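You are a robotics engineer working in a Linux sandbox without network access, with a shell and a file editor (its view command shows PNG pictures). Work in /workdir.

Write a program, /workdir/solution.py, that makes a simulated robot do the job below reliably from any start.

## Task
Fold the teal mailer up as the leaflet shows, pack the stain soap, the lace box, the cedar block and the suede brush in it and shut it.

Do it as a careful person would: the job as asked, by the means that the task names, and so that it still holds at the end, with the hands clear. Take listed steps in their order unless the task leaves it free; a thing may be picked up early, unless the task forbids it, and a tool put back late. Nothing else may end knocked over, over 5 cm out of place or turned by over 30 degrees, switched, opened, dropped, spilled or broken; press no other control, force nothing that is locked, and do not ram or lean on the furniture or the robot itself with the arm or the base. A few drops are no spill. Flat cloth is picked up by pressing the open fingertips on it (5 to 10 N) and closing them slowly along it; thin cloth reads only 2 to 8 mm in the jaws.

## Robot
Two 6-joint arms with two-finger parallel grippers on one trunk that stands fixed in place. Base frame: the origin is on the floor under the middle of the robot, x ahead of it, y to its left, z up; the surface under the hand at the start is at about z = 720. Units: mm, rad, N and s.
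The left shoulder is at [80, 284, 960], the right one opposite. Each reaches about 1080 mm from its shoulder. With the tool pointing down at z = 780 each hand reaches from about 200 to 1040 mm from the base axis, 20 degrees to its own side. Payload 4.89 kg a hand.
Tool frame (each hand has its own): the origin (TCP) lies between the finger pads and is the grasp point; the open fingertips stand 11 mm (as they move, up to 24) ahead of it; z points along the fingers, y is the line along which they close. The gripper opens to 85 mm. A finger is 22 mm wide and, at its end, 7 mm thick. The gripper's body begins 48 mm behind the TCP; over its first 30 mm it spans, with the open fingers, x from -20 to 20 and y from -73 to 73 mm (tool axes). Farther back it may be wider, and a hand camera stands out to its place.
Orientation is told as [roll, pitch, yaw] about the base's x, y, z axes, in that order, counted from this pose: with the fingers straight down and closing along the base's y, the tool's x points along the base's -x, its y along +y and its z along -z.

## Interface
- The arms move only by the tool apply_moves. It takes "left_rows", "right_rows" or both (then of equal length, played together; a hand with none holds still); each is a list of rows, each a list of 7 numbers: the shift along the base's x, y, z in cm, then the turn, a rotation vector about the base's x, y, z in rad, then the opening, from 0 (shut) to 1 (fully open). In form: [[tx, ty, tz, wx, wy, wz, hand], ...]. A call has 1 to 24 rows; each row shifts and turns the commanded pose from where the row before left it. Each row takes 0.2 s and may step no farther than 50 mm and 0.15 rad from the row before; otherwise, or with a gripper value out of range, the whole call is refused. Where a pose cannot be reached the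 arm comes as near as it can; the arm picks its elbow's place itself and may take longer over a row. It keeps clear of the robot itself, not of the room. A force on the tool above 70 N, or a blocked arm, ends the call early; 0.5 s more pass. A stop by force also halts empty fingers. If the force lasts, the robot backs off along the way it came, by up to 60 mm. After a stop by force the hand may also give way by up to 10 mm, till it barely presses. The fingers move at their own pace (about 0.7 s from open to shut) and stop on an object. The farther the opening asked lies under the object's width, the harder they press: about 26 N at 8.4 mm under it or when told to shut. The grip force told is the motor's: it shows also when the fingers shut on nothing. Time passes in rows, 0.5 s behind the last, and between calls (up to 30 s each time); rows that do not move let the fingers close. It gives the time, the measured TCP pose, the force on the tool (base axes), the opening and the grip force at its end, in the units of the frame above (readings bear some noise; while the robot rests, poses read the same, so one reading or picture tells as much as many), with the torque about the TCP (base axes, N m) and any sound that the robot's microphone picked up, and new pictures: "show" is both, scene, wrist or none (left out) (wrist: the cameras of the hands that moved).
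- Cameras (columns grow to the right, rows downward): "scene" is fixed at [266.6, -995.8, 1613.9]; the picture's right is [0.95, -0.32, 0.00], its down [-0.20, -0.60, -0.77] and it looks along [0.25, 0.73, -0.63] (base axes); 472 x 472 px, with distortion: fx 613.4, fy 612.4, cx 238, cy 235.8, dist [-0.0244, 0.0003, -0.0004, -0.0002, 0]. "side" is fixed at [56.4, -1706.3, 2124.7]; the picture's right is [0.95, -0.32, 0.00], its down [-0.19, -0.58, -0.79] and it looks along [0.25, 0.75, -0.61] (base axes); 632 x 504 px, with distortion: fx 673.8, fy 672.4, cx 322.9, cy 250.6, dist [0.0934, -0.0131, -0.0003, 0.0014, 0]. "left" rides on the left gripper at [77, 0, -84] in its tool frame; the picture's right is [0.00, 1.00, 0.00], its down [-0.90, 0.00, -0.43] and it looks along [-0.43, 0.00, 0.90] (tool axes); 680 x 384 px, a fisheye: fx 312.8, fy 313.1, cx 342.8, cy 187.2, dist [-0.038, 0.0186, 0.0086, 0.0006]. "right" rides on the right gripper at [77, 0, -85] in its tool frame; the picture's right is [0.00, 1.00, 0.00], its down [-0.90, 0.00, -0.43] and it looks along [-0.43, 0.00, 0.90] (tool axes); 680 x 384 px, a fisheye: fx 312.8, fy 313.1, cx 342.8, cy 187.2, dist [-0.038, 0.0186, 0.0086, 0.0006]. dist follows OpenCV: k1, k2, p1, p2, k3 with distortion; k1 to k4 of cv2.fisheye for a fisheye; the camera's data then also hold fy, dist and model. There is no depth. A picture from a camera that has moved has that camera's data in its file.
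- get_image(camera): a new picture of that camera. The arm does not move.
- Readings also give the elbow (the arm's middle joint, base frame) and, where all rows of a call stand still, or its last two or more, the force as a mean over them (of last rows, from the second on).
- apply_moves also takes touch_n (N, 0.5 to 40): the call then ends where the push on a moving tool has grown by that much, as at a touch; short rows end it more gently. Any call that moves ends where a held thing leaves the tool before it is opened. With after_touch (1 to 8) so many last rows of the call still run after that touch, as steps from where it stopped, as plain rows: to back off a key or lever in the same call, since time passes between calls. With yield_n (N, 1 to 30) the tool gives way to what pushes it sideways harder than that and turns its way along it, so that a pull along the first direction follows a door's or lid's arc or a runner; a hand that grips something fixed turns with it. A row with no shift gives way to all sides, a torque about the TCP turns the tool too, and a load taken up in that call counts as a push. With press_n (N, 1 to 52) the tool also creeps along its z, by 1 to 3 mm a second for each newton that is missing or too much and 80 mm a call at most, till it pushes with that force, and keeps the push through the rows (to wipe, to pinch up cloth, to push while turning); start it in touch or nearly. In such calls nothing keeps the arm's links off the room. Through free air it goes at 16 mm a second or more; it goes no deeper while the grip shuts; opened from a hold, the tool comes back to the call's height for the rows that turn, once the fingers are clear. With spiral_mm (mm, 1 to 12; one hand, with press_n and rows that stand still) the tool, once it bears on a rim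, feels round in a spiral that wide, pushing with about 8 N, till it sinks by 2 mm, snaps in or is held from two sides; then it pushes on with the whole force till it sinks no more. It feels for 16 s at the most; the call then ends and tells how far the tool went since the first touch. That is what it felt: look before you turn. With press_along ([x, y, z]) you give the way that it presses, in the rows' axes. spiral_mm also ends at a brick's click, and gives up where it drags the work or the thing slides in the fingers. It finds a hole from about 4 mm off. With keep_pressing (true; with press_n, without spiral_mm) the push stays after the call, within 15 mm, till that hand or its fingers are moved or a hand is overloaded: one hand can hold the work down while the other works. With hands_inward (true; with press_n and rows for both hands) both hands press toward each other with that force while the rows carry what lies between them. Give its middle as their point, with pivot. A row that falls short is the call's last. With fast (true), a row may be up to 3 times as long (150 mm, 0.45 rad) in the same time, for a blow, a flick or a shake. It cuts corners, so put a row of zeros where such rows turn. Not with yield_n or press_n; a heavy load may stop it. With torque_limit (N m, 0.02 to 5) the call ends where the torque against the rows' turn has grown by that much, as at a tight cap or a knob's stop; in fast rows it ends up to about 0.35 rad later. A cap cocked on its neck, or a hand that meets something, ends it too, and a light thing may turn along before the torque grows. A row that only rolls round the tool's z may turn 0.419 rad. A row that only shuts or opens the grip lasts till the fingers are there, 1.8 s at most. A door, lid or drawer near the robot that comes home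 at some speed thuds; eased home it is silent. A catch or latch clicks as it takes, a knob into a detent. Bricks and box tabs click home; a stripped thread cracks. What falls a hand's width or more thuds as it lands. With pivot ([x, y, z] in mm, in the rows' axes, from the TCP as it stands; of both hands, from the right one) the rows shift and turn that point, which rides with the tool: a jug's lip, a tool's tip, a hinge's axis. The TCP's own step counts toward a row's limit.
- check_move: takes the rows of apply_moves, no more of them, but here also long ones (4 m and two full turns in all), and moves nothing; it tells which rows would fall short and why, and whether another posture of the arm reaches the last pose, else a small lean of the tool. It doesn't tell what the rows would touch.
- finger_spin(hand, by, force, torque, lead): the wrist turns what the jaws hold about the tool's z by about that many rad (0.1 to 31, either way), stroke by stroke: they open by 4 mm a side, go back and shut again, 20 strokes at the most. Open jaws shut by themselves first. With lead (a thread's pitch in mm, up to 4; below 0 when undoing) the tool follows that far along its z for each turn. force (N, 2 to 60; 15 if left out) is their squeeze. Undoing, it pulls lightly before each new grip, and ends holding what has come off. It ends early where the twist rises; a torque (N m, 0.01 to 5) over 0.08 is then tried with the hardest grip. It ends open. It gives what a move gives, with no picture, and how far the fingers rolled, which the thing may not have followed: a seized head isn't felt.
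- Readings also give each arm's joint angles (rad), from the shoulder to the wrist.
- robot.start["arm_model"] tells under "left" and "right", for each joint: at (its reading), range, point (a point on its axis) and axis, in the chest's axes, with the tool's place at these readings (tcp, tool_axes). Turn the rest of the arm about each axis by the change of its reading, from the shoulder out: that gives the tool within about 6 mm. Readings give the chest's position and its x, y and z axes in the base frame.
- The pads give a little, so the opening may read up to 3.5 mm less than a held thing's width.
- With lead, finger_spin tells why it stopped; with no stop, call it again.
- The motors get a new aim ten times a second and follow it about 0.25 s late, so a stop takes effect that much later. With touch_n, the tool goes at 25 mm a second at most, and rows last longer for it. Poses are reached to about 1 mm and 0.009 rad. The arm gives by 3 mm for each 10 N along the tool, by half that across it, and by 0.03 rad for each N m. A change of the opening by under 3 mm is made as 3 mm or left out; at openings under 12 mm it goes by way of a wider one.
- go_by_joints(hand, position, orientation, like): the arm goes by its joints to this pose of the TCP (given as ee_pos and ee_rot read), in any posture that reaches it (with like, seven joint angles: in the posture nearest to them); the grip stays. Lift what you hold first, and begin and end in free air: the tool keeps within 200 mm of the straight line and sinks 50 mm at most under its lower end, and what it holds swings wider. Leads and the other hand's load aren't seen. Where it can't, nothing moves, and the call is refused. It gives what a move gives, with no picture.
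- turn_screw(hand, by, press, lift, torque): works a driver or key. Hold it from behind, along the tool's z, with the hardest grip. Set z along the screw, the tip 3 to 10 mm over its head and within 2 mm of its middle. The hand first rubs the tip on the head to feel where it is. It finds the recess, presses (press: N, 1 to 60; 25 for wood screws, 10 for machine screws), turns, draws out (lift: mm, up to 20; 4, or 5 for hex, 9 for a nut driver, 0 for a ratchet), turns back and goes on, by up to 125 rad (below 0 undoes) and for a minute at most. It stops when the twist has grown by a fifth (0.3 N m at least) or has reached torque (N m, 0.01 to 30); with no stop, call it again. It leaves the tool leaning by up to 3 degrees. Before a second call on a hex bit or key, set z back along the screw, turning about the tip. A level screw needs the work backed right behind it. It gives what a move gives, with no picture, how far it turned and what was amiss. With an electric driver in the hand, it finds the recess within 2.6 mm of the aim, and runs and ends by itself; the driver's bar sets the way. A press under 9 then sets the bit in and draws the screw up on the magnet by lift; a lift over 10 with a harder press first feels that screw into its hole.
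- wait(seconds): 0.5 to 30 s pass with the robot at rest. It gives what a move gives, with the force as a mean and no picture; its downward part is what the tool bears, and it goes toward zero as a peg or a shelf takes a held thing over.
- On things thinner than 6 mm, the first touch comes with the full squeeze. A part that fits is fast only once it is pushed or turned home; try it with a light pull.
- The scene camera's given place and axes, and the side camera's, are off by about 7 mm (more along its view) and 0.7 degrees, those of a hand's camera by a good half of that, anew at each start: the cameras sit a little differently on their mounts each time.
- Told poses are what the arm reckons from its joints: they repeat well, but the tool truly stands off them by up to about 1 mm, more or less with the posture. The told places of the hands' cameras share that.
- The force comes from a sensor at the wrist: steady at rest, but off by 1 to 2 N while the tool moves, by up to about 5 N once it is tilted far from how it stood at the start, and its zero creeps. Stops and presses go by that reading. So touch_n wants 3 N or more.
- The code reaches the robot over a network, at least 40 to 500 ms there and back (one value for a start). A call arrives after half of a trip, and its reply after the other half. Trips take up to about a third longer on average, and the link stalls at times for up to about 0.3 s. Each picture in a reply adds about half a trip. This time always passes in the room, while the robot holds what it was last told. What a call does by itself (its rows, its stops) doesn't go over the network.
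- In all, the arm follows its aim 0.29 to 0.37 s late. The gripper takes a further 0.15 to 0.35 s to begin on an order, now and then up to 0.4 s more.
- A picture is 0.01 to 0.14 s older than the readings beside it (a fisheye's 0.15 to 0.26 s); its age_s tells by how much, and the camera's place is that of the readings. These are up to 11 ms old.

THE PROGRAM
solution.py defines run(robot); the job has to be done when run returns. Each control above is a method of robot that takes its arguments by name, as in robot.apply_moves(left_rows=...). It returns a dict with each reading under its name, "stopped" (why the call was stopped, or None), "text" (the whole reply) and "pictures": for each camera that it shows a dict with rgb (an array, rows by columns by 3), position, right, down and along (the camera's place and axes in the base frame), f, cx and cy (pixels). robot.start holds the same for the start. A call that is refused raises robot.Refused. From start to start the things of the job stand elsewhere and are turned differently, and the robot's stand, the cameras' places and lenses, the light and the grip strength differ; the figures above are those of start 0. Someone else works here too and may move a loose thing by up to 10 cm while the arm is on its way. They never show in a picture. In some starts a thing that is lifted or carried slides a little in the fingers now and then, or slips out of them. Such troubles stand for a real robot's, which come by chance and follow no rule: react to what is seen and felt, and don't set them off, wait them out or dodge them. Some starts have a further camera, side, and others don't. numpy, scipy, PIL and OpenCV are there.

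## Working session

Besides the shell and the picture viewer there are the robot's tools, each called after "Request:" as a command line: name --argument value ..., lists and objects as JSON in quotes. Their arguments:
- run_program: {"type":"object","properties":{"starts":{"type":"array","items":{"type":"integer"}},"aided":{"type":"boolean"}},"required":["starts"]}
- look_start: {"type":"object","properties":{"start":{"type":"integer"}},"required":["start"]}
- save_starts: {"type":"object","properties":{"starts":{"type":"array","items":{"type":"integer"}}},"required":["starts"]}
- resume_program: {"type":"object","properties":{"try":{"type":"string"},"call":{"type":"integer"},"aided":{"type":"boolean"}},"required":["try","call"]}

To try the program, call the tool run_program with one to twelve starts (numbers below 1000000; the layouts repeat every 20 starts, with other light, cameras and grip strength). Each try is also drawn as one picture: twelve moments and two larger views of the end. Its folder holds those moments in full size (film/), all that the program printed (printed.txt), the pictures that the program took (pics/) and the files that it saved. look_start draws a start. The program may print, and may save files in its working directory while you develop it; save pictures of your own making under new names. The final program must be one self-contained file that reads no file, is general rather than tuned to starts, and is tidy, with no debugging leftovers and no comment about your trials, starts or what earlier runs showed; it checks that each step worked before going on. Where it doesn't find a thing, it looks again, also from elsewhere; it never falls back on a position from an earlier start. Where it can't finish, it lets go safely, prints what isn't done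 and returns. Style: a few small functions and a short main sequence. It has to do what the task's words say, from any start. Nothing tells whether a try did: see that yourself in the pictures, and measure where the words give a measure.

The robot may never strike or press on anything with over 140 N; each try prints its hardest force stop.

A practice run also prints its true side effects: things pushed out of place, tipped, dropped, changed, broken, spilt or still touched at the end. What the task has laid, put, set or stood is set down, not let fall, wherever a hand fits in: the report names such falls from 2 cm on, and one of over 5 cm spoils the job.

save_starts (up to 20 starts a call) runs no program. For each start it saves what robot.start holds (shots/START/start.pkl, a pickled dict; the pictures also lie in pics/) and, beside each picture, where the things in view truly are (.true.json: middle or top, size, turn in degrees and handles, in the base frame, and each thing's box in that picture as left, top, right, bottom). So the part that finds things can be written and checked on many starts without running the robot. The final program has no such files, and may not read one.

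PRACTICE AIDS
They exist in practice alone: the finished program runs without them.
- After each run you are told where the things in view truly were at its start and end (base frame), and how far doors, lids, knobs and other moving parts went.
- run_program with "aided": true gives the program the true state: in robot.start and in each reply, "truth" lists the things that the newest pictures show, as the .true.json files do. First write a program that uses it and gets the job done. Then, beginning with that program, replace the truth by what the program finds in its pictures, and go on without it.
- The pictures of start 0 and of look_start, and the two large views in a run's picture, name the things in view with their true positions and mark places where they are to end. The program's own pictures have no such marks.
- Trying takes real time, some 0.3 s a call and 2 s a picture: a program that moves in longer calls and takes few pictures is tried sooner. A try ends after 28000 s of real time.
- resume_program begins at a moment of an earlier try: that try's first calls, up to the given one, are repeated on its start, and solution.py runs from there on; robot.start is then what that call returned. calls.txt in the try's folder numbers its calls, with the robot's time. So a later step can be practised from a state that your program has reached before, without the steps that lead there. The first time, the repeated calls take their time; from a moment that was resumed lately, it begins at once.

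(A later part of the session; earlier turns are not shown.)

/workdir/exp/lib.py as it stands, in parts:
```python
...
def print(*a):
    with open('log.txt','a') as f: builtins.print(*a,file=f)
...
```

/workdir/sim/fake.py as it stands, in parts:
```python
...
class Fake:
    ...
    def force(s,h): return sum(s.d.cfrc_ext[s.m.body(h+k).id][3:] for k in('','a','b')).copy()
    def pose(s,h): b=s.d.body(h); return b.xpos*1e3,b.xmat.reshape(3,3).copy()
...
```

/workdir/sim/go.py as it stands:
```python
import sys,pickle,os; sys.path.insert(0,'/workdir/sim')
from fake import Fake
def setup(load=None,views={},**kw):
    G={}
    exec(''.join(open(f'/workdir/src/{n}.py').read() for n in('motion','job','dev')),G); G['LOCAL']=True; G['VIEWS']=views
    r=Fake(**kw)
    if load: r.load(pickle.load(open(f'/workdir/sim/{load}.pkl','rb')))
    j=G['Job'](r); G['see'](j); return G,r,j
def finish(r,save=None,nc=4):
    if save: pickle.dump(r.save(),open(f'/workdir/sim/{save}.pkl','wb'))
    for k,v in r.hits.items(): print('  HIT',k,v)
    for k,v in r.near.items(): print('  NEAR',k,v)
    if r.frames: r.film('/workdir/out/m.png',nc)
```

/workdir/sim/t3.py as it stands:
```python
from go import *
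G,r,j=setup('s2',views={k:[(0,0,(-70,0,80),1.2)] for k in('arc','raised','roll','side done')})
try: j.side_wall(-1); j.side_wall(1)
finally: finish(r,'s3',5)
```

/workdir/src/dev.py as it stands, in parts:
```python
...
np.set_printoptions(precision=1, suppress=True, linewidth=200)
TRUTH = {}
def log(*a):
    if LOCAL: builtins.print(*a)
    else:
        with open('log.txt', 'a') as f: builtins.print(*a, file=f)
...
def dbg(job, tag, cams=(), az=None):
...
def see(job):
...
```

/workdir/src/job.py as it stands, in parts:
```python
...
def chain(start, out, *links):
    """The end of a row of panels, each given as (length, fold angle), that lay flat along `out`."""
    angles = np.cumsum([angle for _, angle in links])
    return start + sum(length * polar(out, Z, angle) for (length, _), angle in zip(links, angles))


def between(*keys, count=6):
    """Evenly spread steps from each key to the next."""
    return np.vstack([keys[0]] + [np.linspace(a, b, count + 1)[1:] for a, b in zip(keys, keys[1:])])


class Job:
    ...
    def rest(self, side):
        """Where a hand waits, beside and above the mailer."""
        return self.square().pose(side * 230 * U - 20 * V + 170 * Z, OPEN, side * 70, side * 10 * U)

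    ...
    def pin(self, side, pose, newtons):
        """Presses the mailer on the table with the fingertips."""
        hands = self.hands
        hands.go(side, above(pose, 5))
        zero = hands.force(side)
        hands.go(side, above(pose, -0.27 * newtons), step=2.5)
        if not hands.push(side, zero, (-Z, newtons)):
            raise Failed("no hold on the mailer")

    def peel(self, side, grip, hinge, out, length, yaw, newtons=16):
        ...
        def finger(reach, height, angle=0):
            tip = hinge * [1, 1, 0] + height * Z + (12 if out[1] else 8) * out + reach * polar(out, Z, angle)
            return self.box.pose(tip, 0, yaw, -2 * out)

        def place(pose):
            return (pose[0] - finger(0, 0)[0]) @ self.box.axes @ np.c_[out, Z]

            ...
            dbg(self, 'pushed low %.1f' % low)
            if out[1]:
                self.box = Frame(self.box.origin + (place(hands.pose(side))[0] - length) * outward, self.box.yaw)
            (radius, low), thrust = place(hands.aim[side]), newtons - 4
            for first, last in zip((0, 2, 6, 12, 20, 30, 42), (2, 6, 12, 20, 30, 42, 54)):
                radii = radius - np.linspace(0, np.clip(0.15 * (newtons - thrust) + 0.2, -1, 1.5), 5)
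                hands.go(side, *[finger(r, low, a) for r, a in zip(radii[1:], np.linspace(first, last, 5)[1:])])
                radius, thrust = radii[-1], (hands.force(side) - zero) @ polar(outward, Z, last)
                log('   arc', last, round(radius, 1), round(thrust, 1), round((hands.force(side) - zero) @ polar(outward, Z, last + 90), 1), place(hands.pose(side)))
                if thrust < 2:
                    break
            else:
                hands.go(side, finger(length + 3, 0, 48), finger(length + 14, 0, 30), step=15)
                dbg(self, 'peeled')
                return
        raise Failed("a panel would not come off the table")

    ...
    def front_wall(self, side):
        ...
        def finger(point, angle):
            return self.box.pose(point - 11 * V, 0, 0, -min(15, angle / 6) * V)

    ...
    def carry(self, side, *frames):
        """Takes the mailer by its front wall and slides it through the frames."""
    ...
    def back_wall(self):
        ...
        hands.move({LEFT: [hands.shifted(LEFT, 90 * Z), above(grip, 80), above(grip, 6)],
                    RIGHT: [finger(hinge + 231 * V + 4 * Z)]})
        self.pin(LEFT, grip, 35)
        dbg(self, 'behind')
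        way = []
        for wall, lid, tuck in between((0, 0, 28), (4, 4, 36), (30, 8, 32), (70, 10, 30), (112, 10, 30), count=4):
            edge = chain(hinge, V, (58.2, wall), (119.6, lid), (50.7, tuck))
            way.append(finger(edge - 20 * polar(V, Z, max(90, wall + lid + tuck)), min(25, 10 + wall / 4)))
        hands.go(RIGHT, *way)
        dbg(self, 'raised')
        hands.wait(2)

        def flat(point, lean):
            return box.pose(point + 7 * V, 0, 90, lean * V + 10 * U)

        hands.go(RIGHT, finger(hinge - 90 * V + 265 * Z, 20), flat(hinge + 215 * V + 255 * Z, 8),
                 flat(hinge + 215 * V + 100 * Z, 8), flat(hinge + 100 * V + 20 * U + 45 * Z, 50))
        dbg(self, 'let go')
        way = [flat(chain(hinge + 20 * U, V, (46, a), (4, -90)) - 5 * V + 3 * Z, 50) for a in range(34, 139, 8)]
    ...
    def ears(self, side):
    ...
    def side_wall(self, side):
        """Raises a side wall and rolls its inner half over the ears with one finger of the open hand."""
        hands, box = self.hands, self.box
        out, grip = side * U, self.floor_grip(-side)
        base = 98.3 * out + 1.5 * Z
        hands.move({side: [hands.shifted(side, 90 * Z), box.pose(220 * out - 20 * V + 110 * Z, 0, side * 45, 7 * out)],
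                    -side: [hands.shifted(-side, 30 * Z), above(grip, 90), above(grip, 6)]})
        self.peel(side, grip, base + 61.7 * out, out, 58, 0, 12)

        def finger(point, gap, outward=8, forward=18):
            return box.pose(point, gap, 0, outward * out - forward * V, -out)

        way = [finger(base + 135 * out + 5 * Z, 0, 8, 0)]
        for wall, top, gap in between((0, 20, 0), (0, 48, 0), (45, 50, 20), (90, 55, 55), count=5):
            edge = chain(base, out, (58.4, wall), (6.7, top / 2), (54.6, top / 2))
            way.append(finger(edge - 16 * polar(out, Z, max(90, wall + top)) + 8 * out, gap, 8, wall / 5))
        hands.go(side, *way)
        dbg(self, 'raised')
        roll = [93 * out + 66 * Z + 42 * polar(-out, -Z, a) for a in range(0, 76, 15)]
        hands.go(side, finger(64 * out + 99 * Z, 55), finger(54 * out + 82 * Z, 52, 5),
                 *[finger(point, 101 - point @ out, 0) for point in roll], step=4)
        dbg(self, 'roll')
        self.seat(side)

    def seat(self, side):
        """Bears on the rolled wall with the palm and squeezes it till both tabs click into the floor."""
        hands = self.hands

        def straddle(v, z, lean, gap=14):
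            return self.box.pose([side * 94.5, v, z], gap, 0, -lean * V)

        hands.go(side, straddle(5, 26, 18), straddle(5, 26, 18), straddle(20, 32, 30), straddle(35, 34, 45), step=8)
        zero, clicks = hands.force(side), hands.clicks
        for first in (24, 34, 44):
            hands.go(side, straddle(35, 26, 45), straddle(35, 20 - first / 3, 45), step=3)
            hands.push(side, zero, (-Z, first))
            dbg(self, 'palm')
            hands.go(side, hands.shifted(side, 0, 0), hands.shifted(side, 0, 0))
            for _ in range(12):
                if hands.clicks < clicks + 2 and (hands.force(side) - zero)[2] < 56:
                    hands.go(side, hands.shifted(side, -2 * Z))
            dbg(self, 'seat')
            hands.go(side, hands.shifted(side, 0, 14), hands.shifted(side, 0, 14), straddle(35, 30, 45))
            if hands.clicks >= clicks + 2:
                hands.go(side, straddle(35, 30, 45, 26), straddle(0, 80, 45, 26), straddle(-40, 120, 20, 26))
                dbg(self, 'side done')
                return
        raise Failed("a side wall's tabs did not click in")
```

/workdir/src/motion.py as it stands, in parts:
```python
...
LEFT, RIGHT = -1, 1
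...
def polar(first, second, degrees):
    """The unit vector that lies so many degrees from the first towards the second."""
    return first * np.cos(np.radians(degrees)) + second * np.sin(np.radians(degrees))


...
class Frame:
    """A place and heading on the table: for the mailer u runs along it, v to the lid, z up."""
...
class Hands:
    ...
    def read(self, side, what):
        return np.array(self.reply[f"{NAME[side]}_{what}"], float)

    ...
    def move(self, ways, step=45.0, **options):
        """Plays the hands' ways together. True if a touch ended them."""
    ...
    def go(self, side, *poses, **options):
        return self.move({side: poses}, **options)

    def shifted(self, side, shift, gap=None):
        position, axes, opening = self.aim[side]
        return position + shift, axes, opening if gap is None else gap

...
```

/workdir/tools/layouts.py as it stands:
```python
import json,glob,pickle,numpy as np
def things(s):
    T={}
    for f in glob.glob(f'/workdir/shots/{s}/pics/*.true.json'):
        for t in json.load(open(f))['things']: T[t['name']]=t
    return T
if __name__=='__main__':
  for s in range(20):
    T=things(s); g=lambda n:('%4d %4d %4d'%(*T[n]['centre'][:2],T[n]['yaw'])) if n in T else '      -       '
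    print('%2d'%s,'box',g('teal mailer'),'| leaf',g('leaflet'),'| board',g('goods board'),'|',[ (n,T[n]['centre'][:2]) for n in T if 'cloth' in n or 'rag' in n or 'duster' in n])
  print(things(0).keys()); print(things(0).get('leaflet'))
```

```bash
cd /workdir; python3 - <<'EOF'
s=open('src/job.py').read()
s=s.replace("""        roll = [93 * out + 66 * Z + 42 * polar(-out, -Z, a) for a in range(0, 76, 15)]
        hands.go(side, finger(64 * out + 99 * Z, 55), finger(54 * out + 82 * Z, 52, 5),
                 *[finger(point, 101 - point @ out, 0) for point in roll], step=4)
""","""        way = [finger(64 * out + 99 * Z, 58), finger(54 * out + 82 * Z, 62, 5)]
        for angle, outer in zip(range(0, 76, 15), (114, 110, 103, 101, 101, 101)):
            point = 93 * out + 66 * Z + 42 * polar(-out, -Z, angle)
            way.append(finger(point, outer - point @ out, 0))
        hands.go(side, *way, step=4)
""")
open('src/job.py','w').write(s)
EOF
sed -i "s/for k in('arc','raised','roll','side done')/for k in('raised','roll','palm','side done')/" sim/t3.py; F=1 sim/r t3.py | grep -v arc
```

```text
pushed low -0.6 t=16 |l [-221    0    0] F[-12.7   0.2   3.1] g0 |r [30 -3  8] F[-0.8 -0.7 44.6] g20 |box [0.2 0. ] 0.0 BW=75 FW=78 LBE=89 LFE=89 LID=5 RBE=89 RFE=89 TF=24
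peeled     t=26 |l [-230    0   36] F[0. 0. 0.] g0 |r [31 -3  7] F[ 2.7 -0.1 44.5] g20 |box [1.6 0.1] -0.0 BW=75 FW=77 LBE=88 LFE=88 LIW=17 LID=5 RBE=88 RFE=88 TF=23
raised     t=30 |l [-98   1  85] F[-0.5 -0.6  2.3] g55 |r [30 -3  7] F[ 1.6  0.  44.5] g20 |box [1.6 0.1] -0.0 BW=75 FW=77 LBE=88 LFE=88 LIW=46 LOW=80 LWT=29 LID=5 RBE=88 RFE=88 TF=23
roll       t=36 |l [-86   0  32] F[23.9  0.8 18.7] g26 |r [30 -3  7] F[-1.3 -0.1 44.5] g20 |box [1.1 0.1] -0.0 BW=76 FW=77 LBE=89 LFE=89 LIW=112 LOW=89 LWT=42 LID=4 RBE=88 RFE=88 TF=23
   NOTE t=42 click, click
palm       t=42 |l [-95  33  13] F[-2.1 -2.8 36.7] g14 |r [29 -1  8] F[-4.9  6.4 44.5] g20 |box [-1.5  6.7] -4.3 BW=83 FW=83 LBE=91 LFE=91 LIW=90 LOW=90 LWT=90 LID=4 RBE=88 RFE=88 TF=22
seat       t=43 |l [-95  33  13] F[-6.8 -1.8 37.6] g11 |r [29 -2  8] F[-3.6  5.4 44.5] g20 |box [-1.3  6.7] -4.3 BW=83 FW=83 LBE=90 LFE=90 LIW=90 LOW=90 LWT=90 LID=4 RBE=88 RFE=88 TF=22
side done  t=46 |l [-94 -40 120] F[0. 0. 0.] g26 |r [30 -2  8] F[-1.8  2.8 44.6] g20 |box [-1.2  6.5] -4.3 BW=83 FW=83 LBE=90 LFE=90 LIW=90 LOW=89 LWT=89 LID=4 RBE=88 RFE=88 TF=22
pushed low -0.6 t=60 |l [-30  -3   7] F[-0.8 -1.5 44.2] g20 |r [221   0   0] F[12.8 -0.2  3.7] g0 |box [-1.3  6.5] -4.3 BW=83 FW=83 LBE=90 LFE=90 LIW=90 LOW=89 LWT=89 LID=4 RBE=87 RFE=87 TF=21
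peeled     t=70 |l [-31  -3   7] F[-3.6 -0.3 44.2] g20 |r [230   0  35] F[0. 0. 0.] g0 |box [-2.9  6.6] -4.2 BW=83 FW=83 LBE=90 LFE=90 LIW=91 LOW=89 LWT=89 LID=4 RBE=87 RFE=87 RIW=16 TF=21
raised     t=74 |l [-30  -3   7] F[-2.  -0.2 44.2] g20 |r [99  1 84] F[0. 0. 0.] g55 |box [-2.9  6.6] -4.2 BW=83 FW=83 LBE=90 LFE=90 LIW=91 LOW=89 LWT=88 LID=4 RBE=87 RFE=87 RIW=18 TF=21
roll       t=80 |l [-30  -3   7] F[-0.7 -0.1 44.2] g20 |r [92  0 25] F[0. 0. 0.] g19 |box [-2.8  6.6] -4.2 BW=83 FW=83 LBE=90 LFE=90 LIW=91 LOW=89 LWT=88 LID=4 RBE=87 RFE=87 RIW=18 TF=21
palm       t=87 |l [-30  -3   7] F[-0.1  0.6 44.2] g20 |r [94 35 10] F[ 1.5  3.4 24.8] g14 |box [-2.8  6.4] -4.3 BW=83 FW=87 LBE=90 LFE=90 LIW=91 LOW=89 LWT=88 LID=4 RBE=87 RFE=87 RIW=18 TF=20
seat       t=91 |l [-30  -3   7] F[-1.2  1.3 44.3] g20 |r [96 35 10] F[ 3.5  3.8 60. ] g3 |box [-3.2  6.1] -4.1 BW=83 FW=88 LBE=90 LFE=90 LIW=91 LOW=89 LWT=88 LID=4 RBE=86 RFE=84 RIW=17 TF=20
palm       t=97 |l [-30  -3   7] F[-0.3  1.3 44.3] g20 |r [95 35 10] F[ 0.1  0.5 34.6] g14 |box [-3.1  6. ] -4.1 BW=83 FW=87 LBE=90 LFE=90 LIW=91 LOW=89 LWT=88 LID=4 RBE=86 RFE=86 RIW=17 TF=20
seat       t=100 |l [-30  -3   7] F[-1.   1.8 44.1] g20 |r [95 35 10] F[ 6.4 -2.2 63.8] g3 |box [-3.4  5.7] -4.0 BW=83 FW=88 LBE=90 LFE=90 LIW=92 LOW=89 LWT=88 LID=4 RBE=86 RFE=84 RIW=17 TF=20
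palm       t=107 |l [-30  -3   7] F[ 0.2  1.5 44.3] g20 |r [95 35 10] F[-4.4  2.6 43.2] g14 |box [-3.3  5.5] -4.0 BW=83 FW=88 LBE=90 LFE=90 LIW=92 LOW=89 LWT=87 LID=4 RBE=87 RFE=85 RIW=17 TF=20
seat       t=110 |l [-30  -3   7] F[-0.6  1.5 44.4] g20 |r [95 35 10] F[ 3.4  5.  62.1] g3 |box [-3.5  5.2] -3.9 BW=83 FW=89 LBE=90 LFE=90 LIW=92 LOW=89 LWT=87 LID=4 RBE=87 RFE=84 RIW=17 TF=20
  HIT ('roll', 'left outer wall', 'left alink') 16.8
  HIT ('roll', 'left wall top', 'left palm') 27.9
  HIT ('palm', 'left outer wall', 'left alink') 16.4
  HIT ('palm', 'left wall top', 'left palm') 23.7
  HIT ('seat', 'left wall top', 'left palm') 26.0
  HIT ('seat', 'left outer wall', 'left alink') 3.9
  HIT ('roll', 'right palm', 'right front ear') 18.1
  HIT ('roll', 'front wall', 'left bcoup') 4.0
  HIT ('palm', 'front wall', 'left bcoup') 7.6
  HIT ('palm', 'right palm', 'right front ear') 21.9
  HIT ('seat', 'front wall', 'left bcoup') 8.1
  HIT ('seat', 'right palm', 'right front ear') 21.2
    try: j.side_wall(-1); j.side_wall(1)
Failed: a side wall's tabs did not click in
```

```bash
cd /workdir; python3 - <<'EOF'
s=open('src/job.py').read()
s=s.replace("""        for angle, outer in zip(range(0, 76, 15), (114, 110, 103, 101, 101, 101)):
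            point = 93 * out + 66 * Z + 42 * polar(-out, -Z, angle)
""","""        for angle, outer in zip(range(0, 76, 15), (114, 110, 104, 103, 103, 103)):
            point = 93 * out + 66 * Z + (42 - angle / 12) * polar(-out, -Z, angle)
""")
s=s.replace("straddle(5, 26, 18), straddle(5, 26, 18), straddle(20, 32, 30)","straddle(5, 30, 18), straddle(5, 30, 18), straddle(20, 33, 30)")
open('src/job.py','w').write(s)
EOF
cat > sim/t3.py <<'EOF'
from go import *
G,r,j=setup('s2',views={k:[(0,0,(-70,0,80),1.2),(90,0,(0,0,80),1.2)] for k in('roll','palm')})
try: j.side_wall(-1); j.side_wall(1)
finally: finish(r,'s3',4)
EOF
F=1 sim/r t3.py | grep -v arc
```

```text
pushed low -0.6 t=16 |l [-221    0    0] F[-12.7   0.2   3.1] g0 |r [30 -3  8] F[-0.8 -0.7 44.6] g20 |box [0.2 0. ] 0.0 BW=75 FW=78 LBE=89 LFE=89 LID=5 RBE=89 RFE=89 TF=24
peeled     t=26 |l [-230    0   36] F[0. 0. 0.] g0 |r [31 -3  7] F[ 2.7 -0.1 44.5] g20 |box [1.6 0.1] -0.0 BW=75 FW=77 LBE=88 LFE=88 LIW=17 LID=5 RBE=88 RFE=88 TF=23
raised     t=30 |l [-98   1  85] F[-0.5 -0.6  2.3] g55 |r [30 -3  7] F[ 1.6  0.  44.5] g20 |box [1.6 0.1] -0.0 BW=75 FW=77 LBE=88 LFE=88 LIW=46 LOW=80 LWT=29 LID=5 RBE=88 RFE=88 TF=23
roll       t=35 |l [-88   0  35] F[26.7  0.8 11. ] g25 |r [29 -3  8] F[-5.4 -0.3 44.6] g20 |box [0.2 0.1] -0.0 BW=76 FW=77 LBE=89 LFE=89 LIW=111 LOW=89 LWT=40 LID=4 RBE=88 RFE=88 TF=23
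   NOTE t=42 click, click
palm       t=42 |l [-95  33  12] F[-2.  -3.  39.4] g14 |r [29 -1  8] F[-5.1  5.9 44.5] g20 |box [-1.7  5.9] -3.7 BW=83 FW=83 LBE=90 LFE=90 LIW=89 LOW=90 LWT=90 LID=4 RBE=88 RFE=88 TF=22 CLICK
seat       t=43 |l [-96  33  12] F[-7.7 -1.8 40.3] g11 |r [29 -2  8] F[-3.7  5.  44.5] g20 |box [-1.5  5.8] -3.7 BW=83 FW=83 LBE=90 LFE=90 LIW=90 LOW=90 LWT=91 LID=4 RBE=88 RFE=88 TF=22
side done  t=46 |l [-94 -40 120] F[0. 0. 0.] g26 |r [30 -2  8] F[-1.9  2.6 44.6] g20 |box [-1.3  5.6] -3.7 BW=83 FW=83 LBE=90 LFE=90 LIW=90 LOW=89 LWT=90 LID=4 RBE=88 RFE=88 TF=22
pushed low -0.6 t=60 |l [-30  -3   7] F[-0.8 -1.5 44.2] g20 |r [221   0   0] F[12.9 -0.2  3.7] g0 |box [-1.5  5.7] -3.7 BW=83 FW=83 LBE=90 LFE=90 LIW=90 LOW=89 LWT=89 LID=4 RBE=87 RFE=87 TF=21
peeled     t=70 |l [-31  -3   7] F[-3.5 -0.3 44.2] g20 |r [230   0  35] F[0. 0. 0.] g0 |box [-3.   5.7] -3.6 BW=83 FW=83 LBE=90 LFE=90 LIW=90 LOW=89 LWT=89 LID=4 RBE=87 RFE=87 RIW=16 TF=21
raised     t=74 |l [-30  -3   7] F[-1.9 -0.2 44.2] g20 |r [99  1 84] F[0. 0. 0.] g55 |box [-2.9  5.7] -3.6 BW=83 FW=83 LBE=90 LFE=90 LIW=91 LOW=89 LWT=89 LID=4 RBE=87 RFE=87 RIW=17 TF=21
roll       t=79 |l [-30  -3   7] F[-0.7 -0.1 44.2] g20 |r [93  0 31] F[0. 0. 0.] g19 |box [-2.8  5.8] -3.6 BW=83 FW=83 LBE=90 LFE=90 LIW=91 LOW=89 LWT=88 LID=4 RBE=87 RFE=87 RIW=17 TF=21
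palm       t=87 |l [-30  -3   7] F[-0.4 -0.5 44.2] g20 |r [94 35 10] F[ 1.5  3.7 24.7] g14 |box [-2.9  5.6] -3.7 BW=83 FW=87 LBE=90 LFE=90 LIW=91 LOW=89 LWT=88 LID=4 RBE=87 RFE=87 RIW=17 TF=20
seat       t=91 |l [-30  -3   7] F[-0.9  0.6 44.3] g20 |r [96 35 10] F[ 2.1  4.6 60. ] g3 |box [-3.1  5.3] -3.7 BW=83 FW=89 LBE=90 LFE=90 LIW=91 LOW=89 LWT=88 LID=4 RBE=87 RFE=84 RIW=17 TF=20
palm       t=96 |l [-30  -3   7] F[-0.2  0.8 44.2] g20 |r [95 35 10] F[ 0.1  0.9 34.7] g14 |box [-3.1  5.2] -3.7 BW=83 FW=88 LBE=90 LFE=90 LIW=91 LOW=89 LWT=88 LID=4 RBE=87 RFE=86 RIW=17 TF=20
seat       t=100 |l [-30  -3   7] F[-0.7  1.3 44.3] g20 |r [95 35 10] F[ 3.5 -1.8 63.7] g3 |box [-3.3  5. ] -3.6 BW=83 FW=89 LBE=90 LFE=90 LIW=91 LOW=89 LWT=88 LID=4 RBE=87 RFE=84 RIW=17 TF=20
palm       t=106 |l [-30  -3   7] F[ 0.2  1.  44.2] g20 |r [95 35 10] F[-4.5  2.6 43.2] g14 |box [-3.2  4.8] -3.6 BW=83 FW=89 LBE=90 LFE=90 LIW=92 LOW=89 LWT=88 LID=4 RBE=87 RFE=85 RIW=16 TF=20
seat       t=109 |l [-30  -3   7] F[-0.6  1.1 44.2] g20 |r [95 35 10] F[ 4.4  5.3 62.3] g3 |box [-3.4  4.5] -3.6 BW=83 FW=89 LBE=90 LFE=90 LIW=92 LOW=89 LWT=88 LID=4 RBE=87 RFE=84 RIW=16 TF=20
  HIT ('roll', 'left outer wall', 'left alink') 15.5
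  HIT ('roll', 'left wall top', 'left palm') 31.3
  HIT ('palm', 'left outer wall', 'left alink') 15.0
  HIT ('palm', 'left wall top', 'left palm') 25.4
  HIT ('seat', 'left wall top', 'left palm') 29.5
  HIT ('seat', 'left outer wall', 'left alink') 3.1
  HIT ('roll', 'right palm', 'right front ear') 17.0
  HIT ('palm', 'front wall', 'left bcoup') 6.3
  HIT ('palm', 'right palm', 'right front ear') 19.3
  HIT ('seat', 'front wall', 'left bcoup') 6.9
  HIT ('seat', 'right palm', 'right front ear') 20.2
    try: j.side_wall(-1); j.side_wall(1)
Failed: a side wall's tabs did not click in
```

View /workdir/out/m.png

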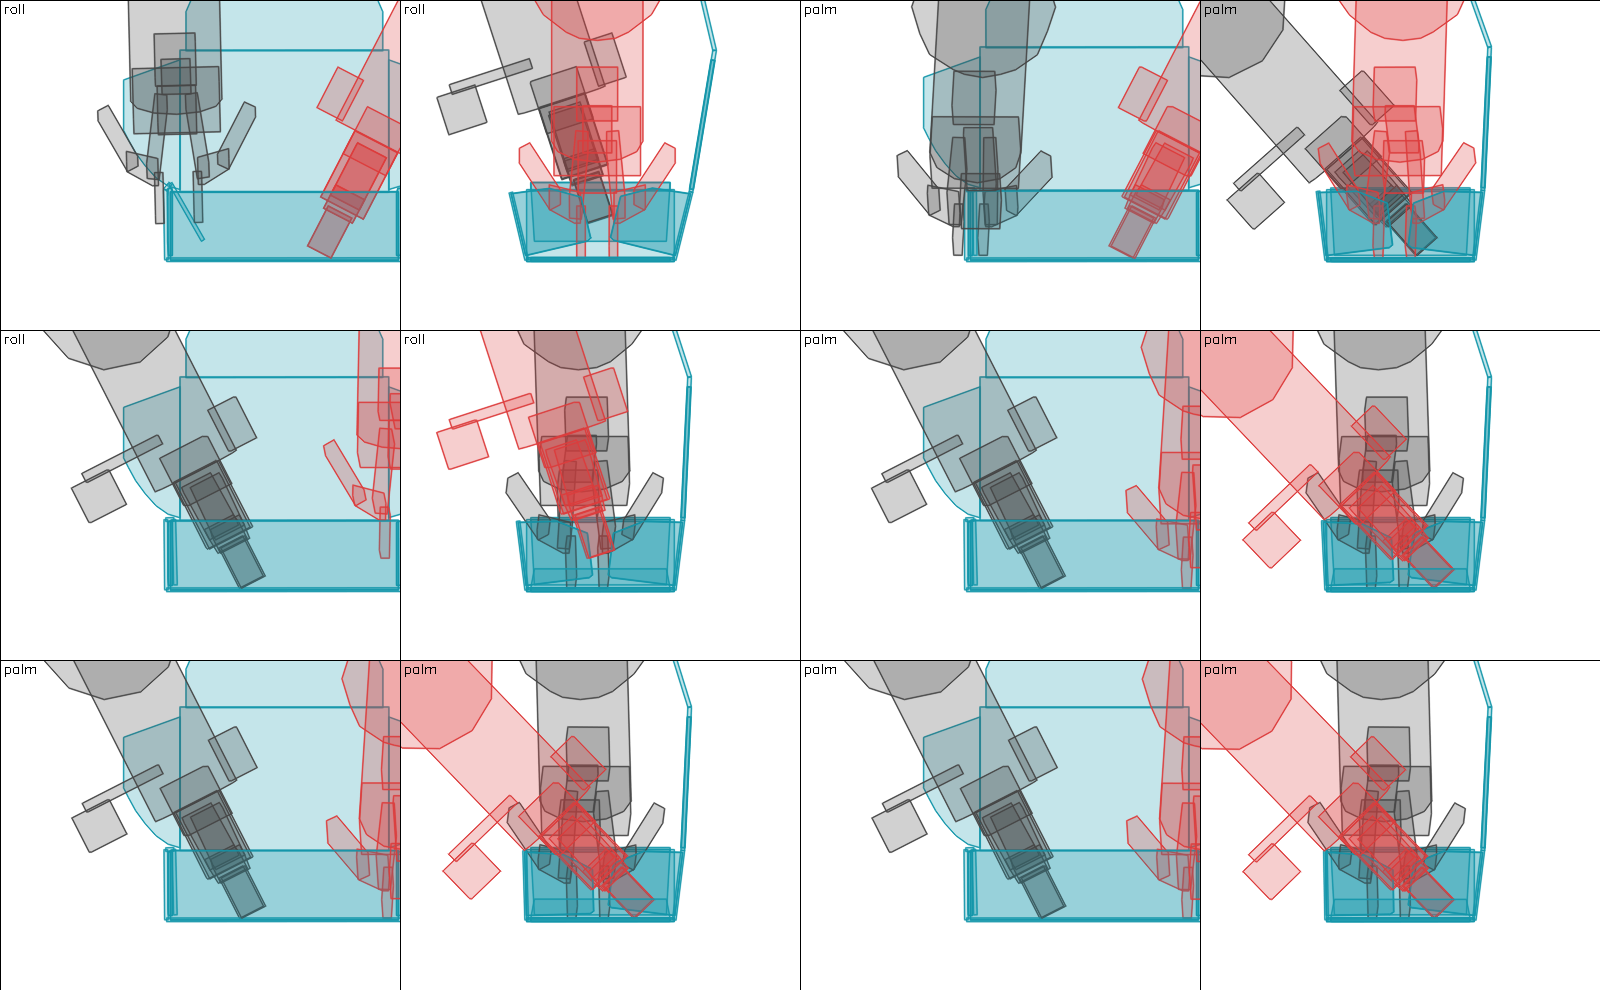

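```bash
cd /workdir; python3 - <<'EOF'
s=open('src/job.py').read()
s=s.replace("""        for wall, top, gap in between((0, 20, 0), (0, 48, 0), (45, 50, 20), (90, 55, 55), count=5):
            edge = chain(base, out, (58.4, wall), (6.7, top / 2), (54.6, top / 2))
            way.append(finger(edge - 16 * polar(out, Z, max(90, wall + top)) + 8 * out, gap, 8, wall / 5))
""","""        for wall, top, gap, outward in between((0, 24, 0, 22), (3, 48, 0, 22), (45, 52, 20, 15), (90, 55, 55, 8), count=5):
            edge = chain(base, out, (58.4, wall), (6.7, top / 5), (54.6, top * 4 / 5))
            tip = edge - 19 * polar(out, Z, max(90 - outward, wall + top)) + (3 + wall / 18) * out
            way.append(finger(tip + max(0, 6 - tip[2]) * Z, gap, outward, wall / 5))
""").replace("way = [finger(base + 135 * out + 5 * Z, 0, 8, 0)]","way = [finger(base + 135 * out + 5 * Z, 0, 22, 0)]")
open('src/job.py','w').write(s)
EOF
F=1 sim/r t3.py | grep -v arc | sed 's/|r.*|box/|/'; python3 - <<'EOF'
import sys; sys.path.insert(0,'/workdir/tools')
from layouts import things
for s in range(20):
    T=things(s)
    f=lambda k:([round(x) for x in T[k]['centre'][:2]],round(T[k]['yaw'])) if k in T else None
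    print(s,f('teal mailer'),'leaf',f('leaflet'),'board',f('goods board'),'soap',f('stain soap'))
EOF
```

```text
pushed low -0.6 t=16 |l [-221    0    0] F[-12.7   0.2   3.1] g0 | [0.2 0. ] 0.0 BW=75 FW=78 LBE=89 LFE=89 LID=5 RBE=89 RFE=89 TF=24
peeled     t=26 |l [-230    0   36] F[0. 0. 0.] g0 | [1.6 0.1] -0.0 BW=75 FW=77 LBE=88 LFE=88 LIW=17 LID=5 RBE=88 RFE=88 TF=23
raised     t=31 |l [-103    1   83] F[-2.1 -0.5  2. ] g55 | [1.6 0.1] -0.0 BW=75 FW=77 LBE=92 LFE=93 LIW=41 LOW=91 LWT=14 LID=5 RBE=88 RFE=88 TF=23
roll       t=36 |l [-87   0  36] F[27.3  0.8 12.1] g26 | [0.2 0.1] -0.0 BW=76 FW=77 LBE=89 LFE=89 LIW=111 LOW=89 LWT=40 LID=4 RBE=88 RFE=88 TF=23
   NOTE t=42 click, click
palm       t=43 |l [-95  33  12] F[-3.6 -2.5 43.2] g14 | [-1.7  6.1] -3.9 BW=83 FW=83 LBE=91 LFE=91 LIW=89 LOW=90 LWT=90 LID=4 RBE=88 RFE=88 TF=22
seat       t=44 |l [-96  33  12] F[-6.4 -1.3 41.5] g11 | [-1.5  6.1] -3.9 BW=83 FW=83 LBE=90 LFE=90 LIW=90 LOW=90 LWT=91 LID=4 RBE=88 RFE=88 TF=22
side done  t=47 |l [-95 -40 120] F[0. 0. 0.] g26 | [-1.3  6. ] -3.9 BW=83 FW=83 LBE=90 LFE=90 LIW=90 LOW=89 LWT=89 LID=4 RBE=88 RFE=88 TF=22
pushed low -0.6 t=61 |l [-30  -3   7] F[-0.8 -0.4 43.8] g20 | [-1.4  5.8] -3.9 BW=83 FW=83 LBE=90 LFE=90 LIW=90 LOW=89 LWT=89 LID=4 RBE=87 RFE=87 TF=21
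peeled     t=71 |l [-30  -3   7] F[-3.6 -0.2 43.8] g20 | [-3.   5.9] -3.8 BW=83 FW=83 LBE=90 LFE=90 LIW=91 LOW=89 LWT=89 LID=4 RBE=87 RFE=87 RIW=16 TF=21
raised     t=75 |l [-30  -3   7] F[-2.  -0.1 43.8] g20 | [-3.   5.9] -3.8 BW=83 FW=83 LBE=90 LFE=90 LIW=91 LOW=89 LWT=88 LID=4 RBE=90 RFE=90 RIW=39 ROW=90 RWT=14
roll       t=81 |l [-30  -3   7] F[-0.1 -0.1 43.8] g20 | [-2.8  5.9] -3.8 BW=83 FW=83 LBE=90 LFE=90 LIW=91 LOW=89 LWT=88 LID=4 RBE=90 RFE=90 RIW=101 ROW=89 RWT=7
   NOTE t=82 click, click
palm       t=86 |l [-30  -3   7] F[ 0.4  0.4 43.7] g20 | [-2.7  6. ] -3.7 BW=83 FW=83 LBE=90 LFE=90 LIW=91 LOW=89 LWT=88 LID=4 RBE=90 RFE=90 RIW=89 ROW=89 RWT=90
seat       t=91 |l [-30  -3   7] F[ 1.  -0.4 43.6] g20 | [-2.5  6.1] -3.3 BW=83 FW=83 LBE=90 LFE=90 LIW=91 LOW=89 LWT=88 LID=4 RBE=90 RFE=90 RIW=88 ROW=89 RWT=92
palm       t=96 |l [-30  -3   7] F[ 0.6  0.2 43.7] g20 | [-2.4  6.3] -3.3 BW=83 FW=83 LBE=90 LFE=90 LIW=91 LOW=89 LWT=88 LID=4 RBE=90 RFE=90 RIW=88 ROW=89 RWT=92
seat       t=99 |l [-30  -3   7] F[ 0.9 -0.2 43.6] g20 | [-2.3  6.3] -3.1 BW=83 FW=83 LBE=90 LFE=90 LIW=91 LOW=89 LWT=88 LID=4 RBE=90 RFE=90 RIW=88 ROW=89 RWT=93
palm       t=104 |l [-30  -3   7] F[ 0.4  0.3 43.7] g20 | [-2.4  6.5] -3.0 BW=83 FW=83 LBE=90 LFE=90 LIW=92 LOW=89 LWT=88 LID=4 RBE=90 RFE=90 RIW=87 ROW=89 RWT=9
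seat       t=106 |l [-30  -3   7] F[ 0.8 -0.1 43.6] g20 | [-2.2  6.4] -3.0 BW=83 FW=83 LBE=90 LFE=90 LIW=92 LOW=89 LWT=88 LID=4 RBE=90 RFE=90 RIW=88 ROW=89 RWT=9
  HIT ('roll', 'left outer wall', 'left alink') 16.8
  HIT ('roll', 'left wall top', 'left palm') 32.5
  HIT ('palm', 'left outer wall', 'left alink') 16.9
  HIT ('palm', 'left wall top', 'left palm') 28.3
  HIT ('seat', 'left wall top', 'left palm') 32.4
  HIT ('seat', 'left outer wall', 'left alink') 3.8
  HIT ('roll', 'right alink', 'right inner wall') 1.3
  HIT ('roll', 'right wall top', 'right palm') 13.3
  HIT ('palm', 'right wall top', 'right palm') 46.7
  HIT ('palm', 'right alink', 'right inner wall') 7.9
  HIT ('seat', 'right wall top', 'right palm') 44.8
    try: j.side_wall(-1); j.side_wall(1)
Failed: a side wall's tabs did not click in
0 ([518, -115], -133) leaf ([917, -106], -78) board ([559, 173], -88) soap ([448, 165], -85)
1 ([377, -123], -70) leaf ([809, -153], -92) board ([450, 305], 34) soap ([516, 216], 37)
2 ([335, -191], -124) leaf ([758, -92], -103) board None soap ([435, 159], 39)
3 ([408, -33], -117) leaf ([793, -45], -91) board ([388, 412], -5) soap ([382, 301], -2)
4 ([430, -71], -84) leaf None board None soap ([700, 313], 115)
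5 ([391, -86], -97) leaf None board ([624, 312], 132) soap ([704, 389], 135)
6 ([641, -176], -93) leaf None board ([643, 269], 16) soap ([678, 164], 19)
7 ([464, 8], -87) leaf None board ([614, 395], 73) soap ([722, 366], 76)
8 ([457, -100], -94) leaf ([877, -135], -82) board ([505, 260], 104) soap ([612, 290], 107)
9 ([348, -114], -76) leaf ([757, -21], -82) board ([438, 263], -108) soap ([332, 294], -105)
10 ([391, -76], -119) leaf ([789, -69], -88) board ([367, 353], 19) soap ([406, 249], 22)
11 ([416, -31], -115) leaf ([800, -12], -85) board ([487, 355], 74) soap ([594, 328], 77)
12 ([397, -54], -118) leaf ([806, -69], -88) board ([516, 299], -80) soap ([408, 275], -77)
13 ([578, -114], -118) leaf ([958, -92], -88) board ([638, 305], -88) soap ([527, 296], -85)
14 ([484, 30], -177) leaf ([852, -68], -89) board ([573, 321], -71) soap ([469, 281], -68)
15 ([406, -113], 147) leaf ([804, -110], -89) board ([489, 203], 119) soap ([584, 260], 122)
16 ([565, 46], -81) leaf None board ([703, 349], -108) soap ([596, 380], -105)
17 ([501, -99], -118) leaf None board None soap ([447, 331], -100)
18 ([341, -113], -116) leaf ([789, -66], -90) board ([481, 362], -63) soap ([384, 308], -60)
19 ([438, -106], -129) leaf None board ([569, 293], -18) soap ([539, 186], -15)
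```

```bash
cd /workdir; python3 - <<'EOF'
s=open('src/job.py').read()
s=s.replace("""        hands = self.hands

        def straddle""","""        hands, clicks = self.hands, self.hands.clicks

        def straddle""").replace("zero, clicks = hands.force(side), hands.clicks","zero = hands.force(side)")
s=s.replace("""                log('   arc', last, round(radius, 1), round(thrust, 1), round((hands.force(side) - zero) @ polar(outward, Z, last + 90), 1), place(hands.pose(side)))
""","""                ARC.append('%d:%.0f' % (last, thrust))
""")
s=s.replace("""        hands.go(RIGHT, *way)
        dbg(self, 'raised')
""","""        for k in range(4):
            hands.go(RIGHT, *way[4 * k + (k > 0):4 * k + 5])
            dbg(self, 'raised')
""")
open('src/job.py','w').write(s)
s=open('src/dev.py').read()
s=s.replace("    log(s)\n","    log(s, *ARC); ARC.clear()\n").replace("TRUTH = {}\n","TRUTH = {}; ARC = []\n")
s+='''PLAN={518:(917,173,-88),377:(809,305,34),335:(758,250,36),408:(793,412,-5),464:(900,395,73),457:(877,260,104),348:(757,263,-108),416:(800,355,74),397:(806,299,-80),578:(958,305,-88),484:(852,321,-71),406:(804,203,119),341:(789,362,-63),641:(1050,269,16)}
def plan(j):
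    lx,by,bw=PLAN[round(j.box.origin[0])]; foot=lx-96
    ymin=by-150*abs(np.cos(np.radians(bw)))-70*abs(np.sin(np.radians(bw)))
    return min(foot-345,540),min(ymin-290,-80),min(max(foot-230,470),540)
'''
open('src/dev.py','w').write(s)
EOF
cat > exp/f1.py <<'EOF'
DBG={k:['scene'] for k in ('front done','raised','back done','side done')}
def run(robot):
    j=Job(robot); see(j); h=j.hands
    x1,y1,x2=plan(j)
    j.front_wall(LEFT)
    h.go(RIGHT,h.shifted(RIGHT,90*Z),j.rest(RIGHT))
    see(j)
    j.carry(LEFT,Frame([x1,y1,720],-90))
    see(j)
    j.back_wall()
    h.go(LEFT,h.shifted(LEFT,110*Z)); see(j)
    j.carry(LEFT,Frame([x2,y1,720],-90)); see(j)
    j.ears(1); j.ears(-1); see(j)
    j.side_wall(-1); see(j); j.side_wall(1)
    h.move({LEFT:[h.shifted(LEFT,90*Z),j.rest(LEFT)],RIGHT:[j.rest(RIGHT)]})
    dbg(j,'end',('scene','left','right'))
EOF
./mk f1
```

```text
(no output)
```

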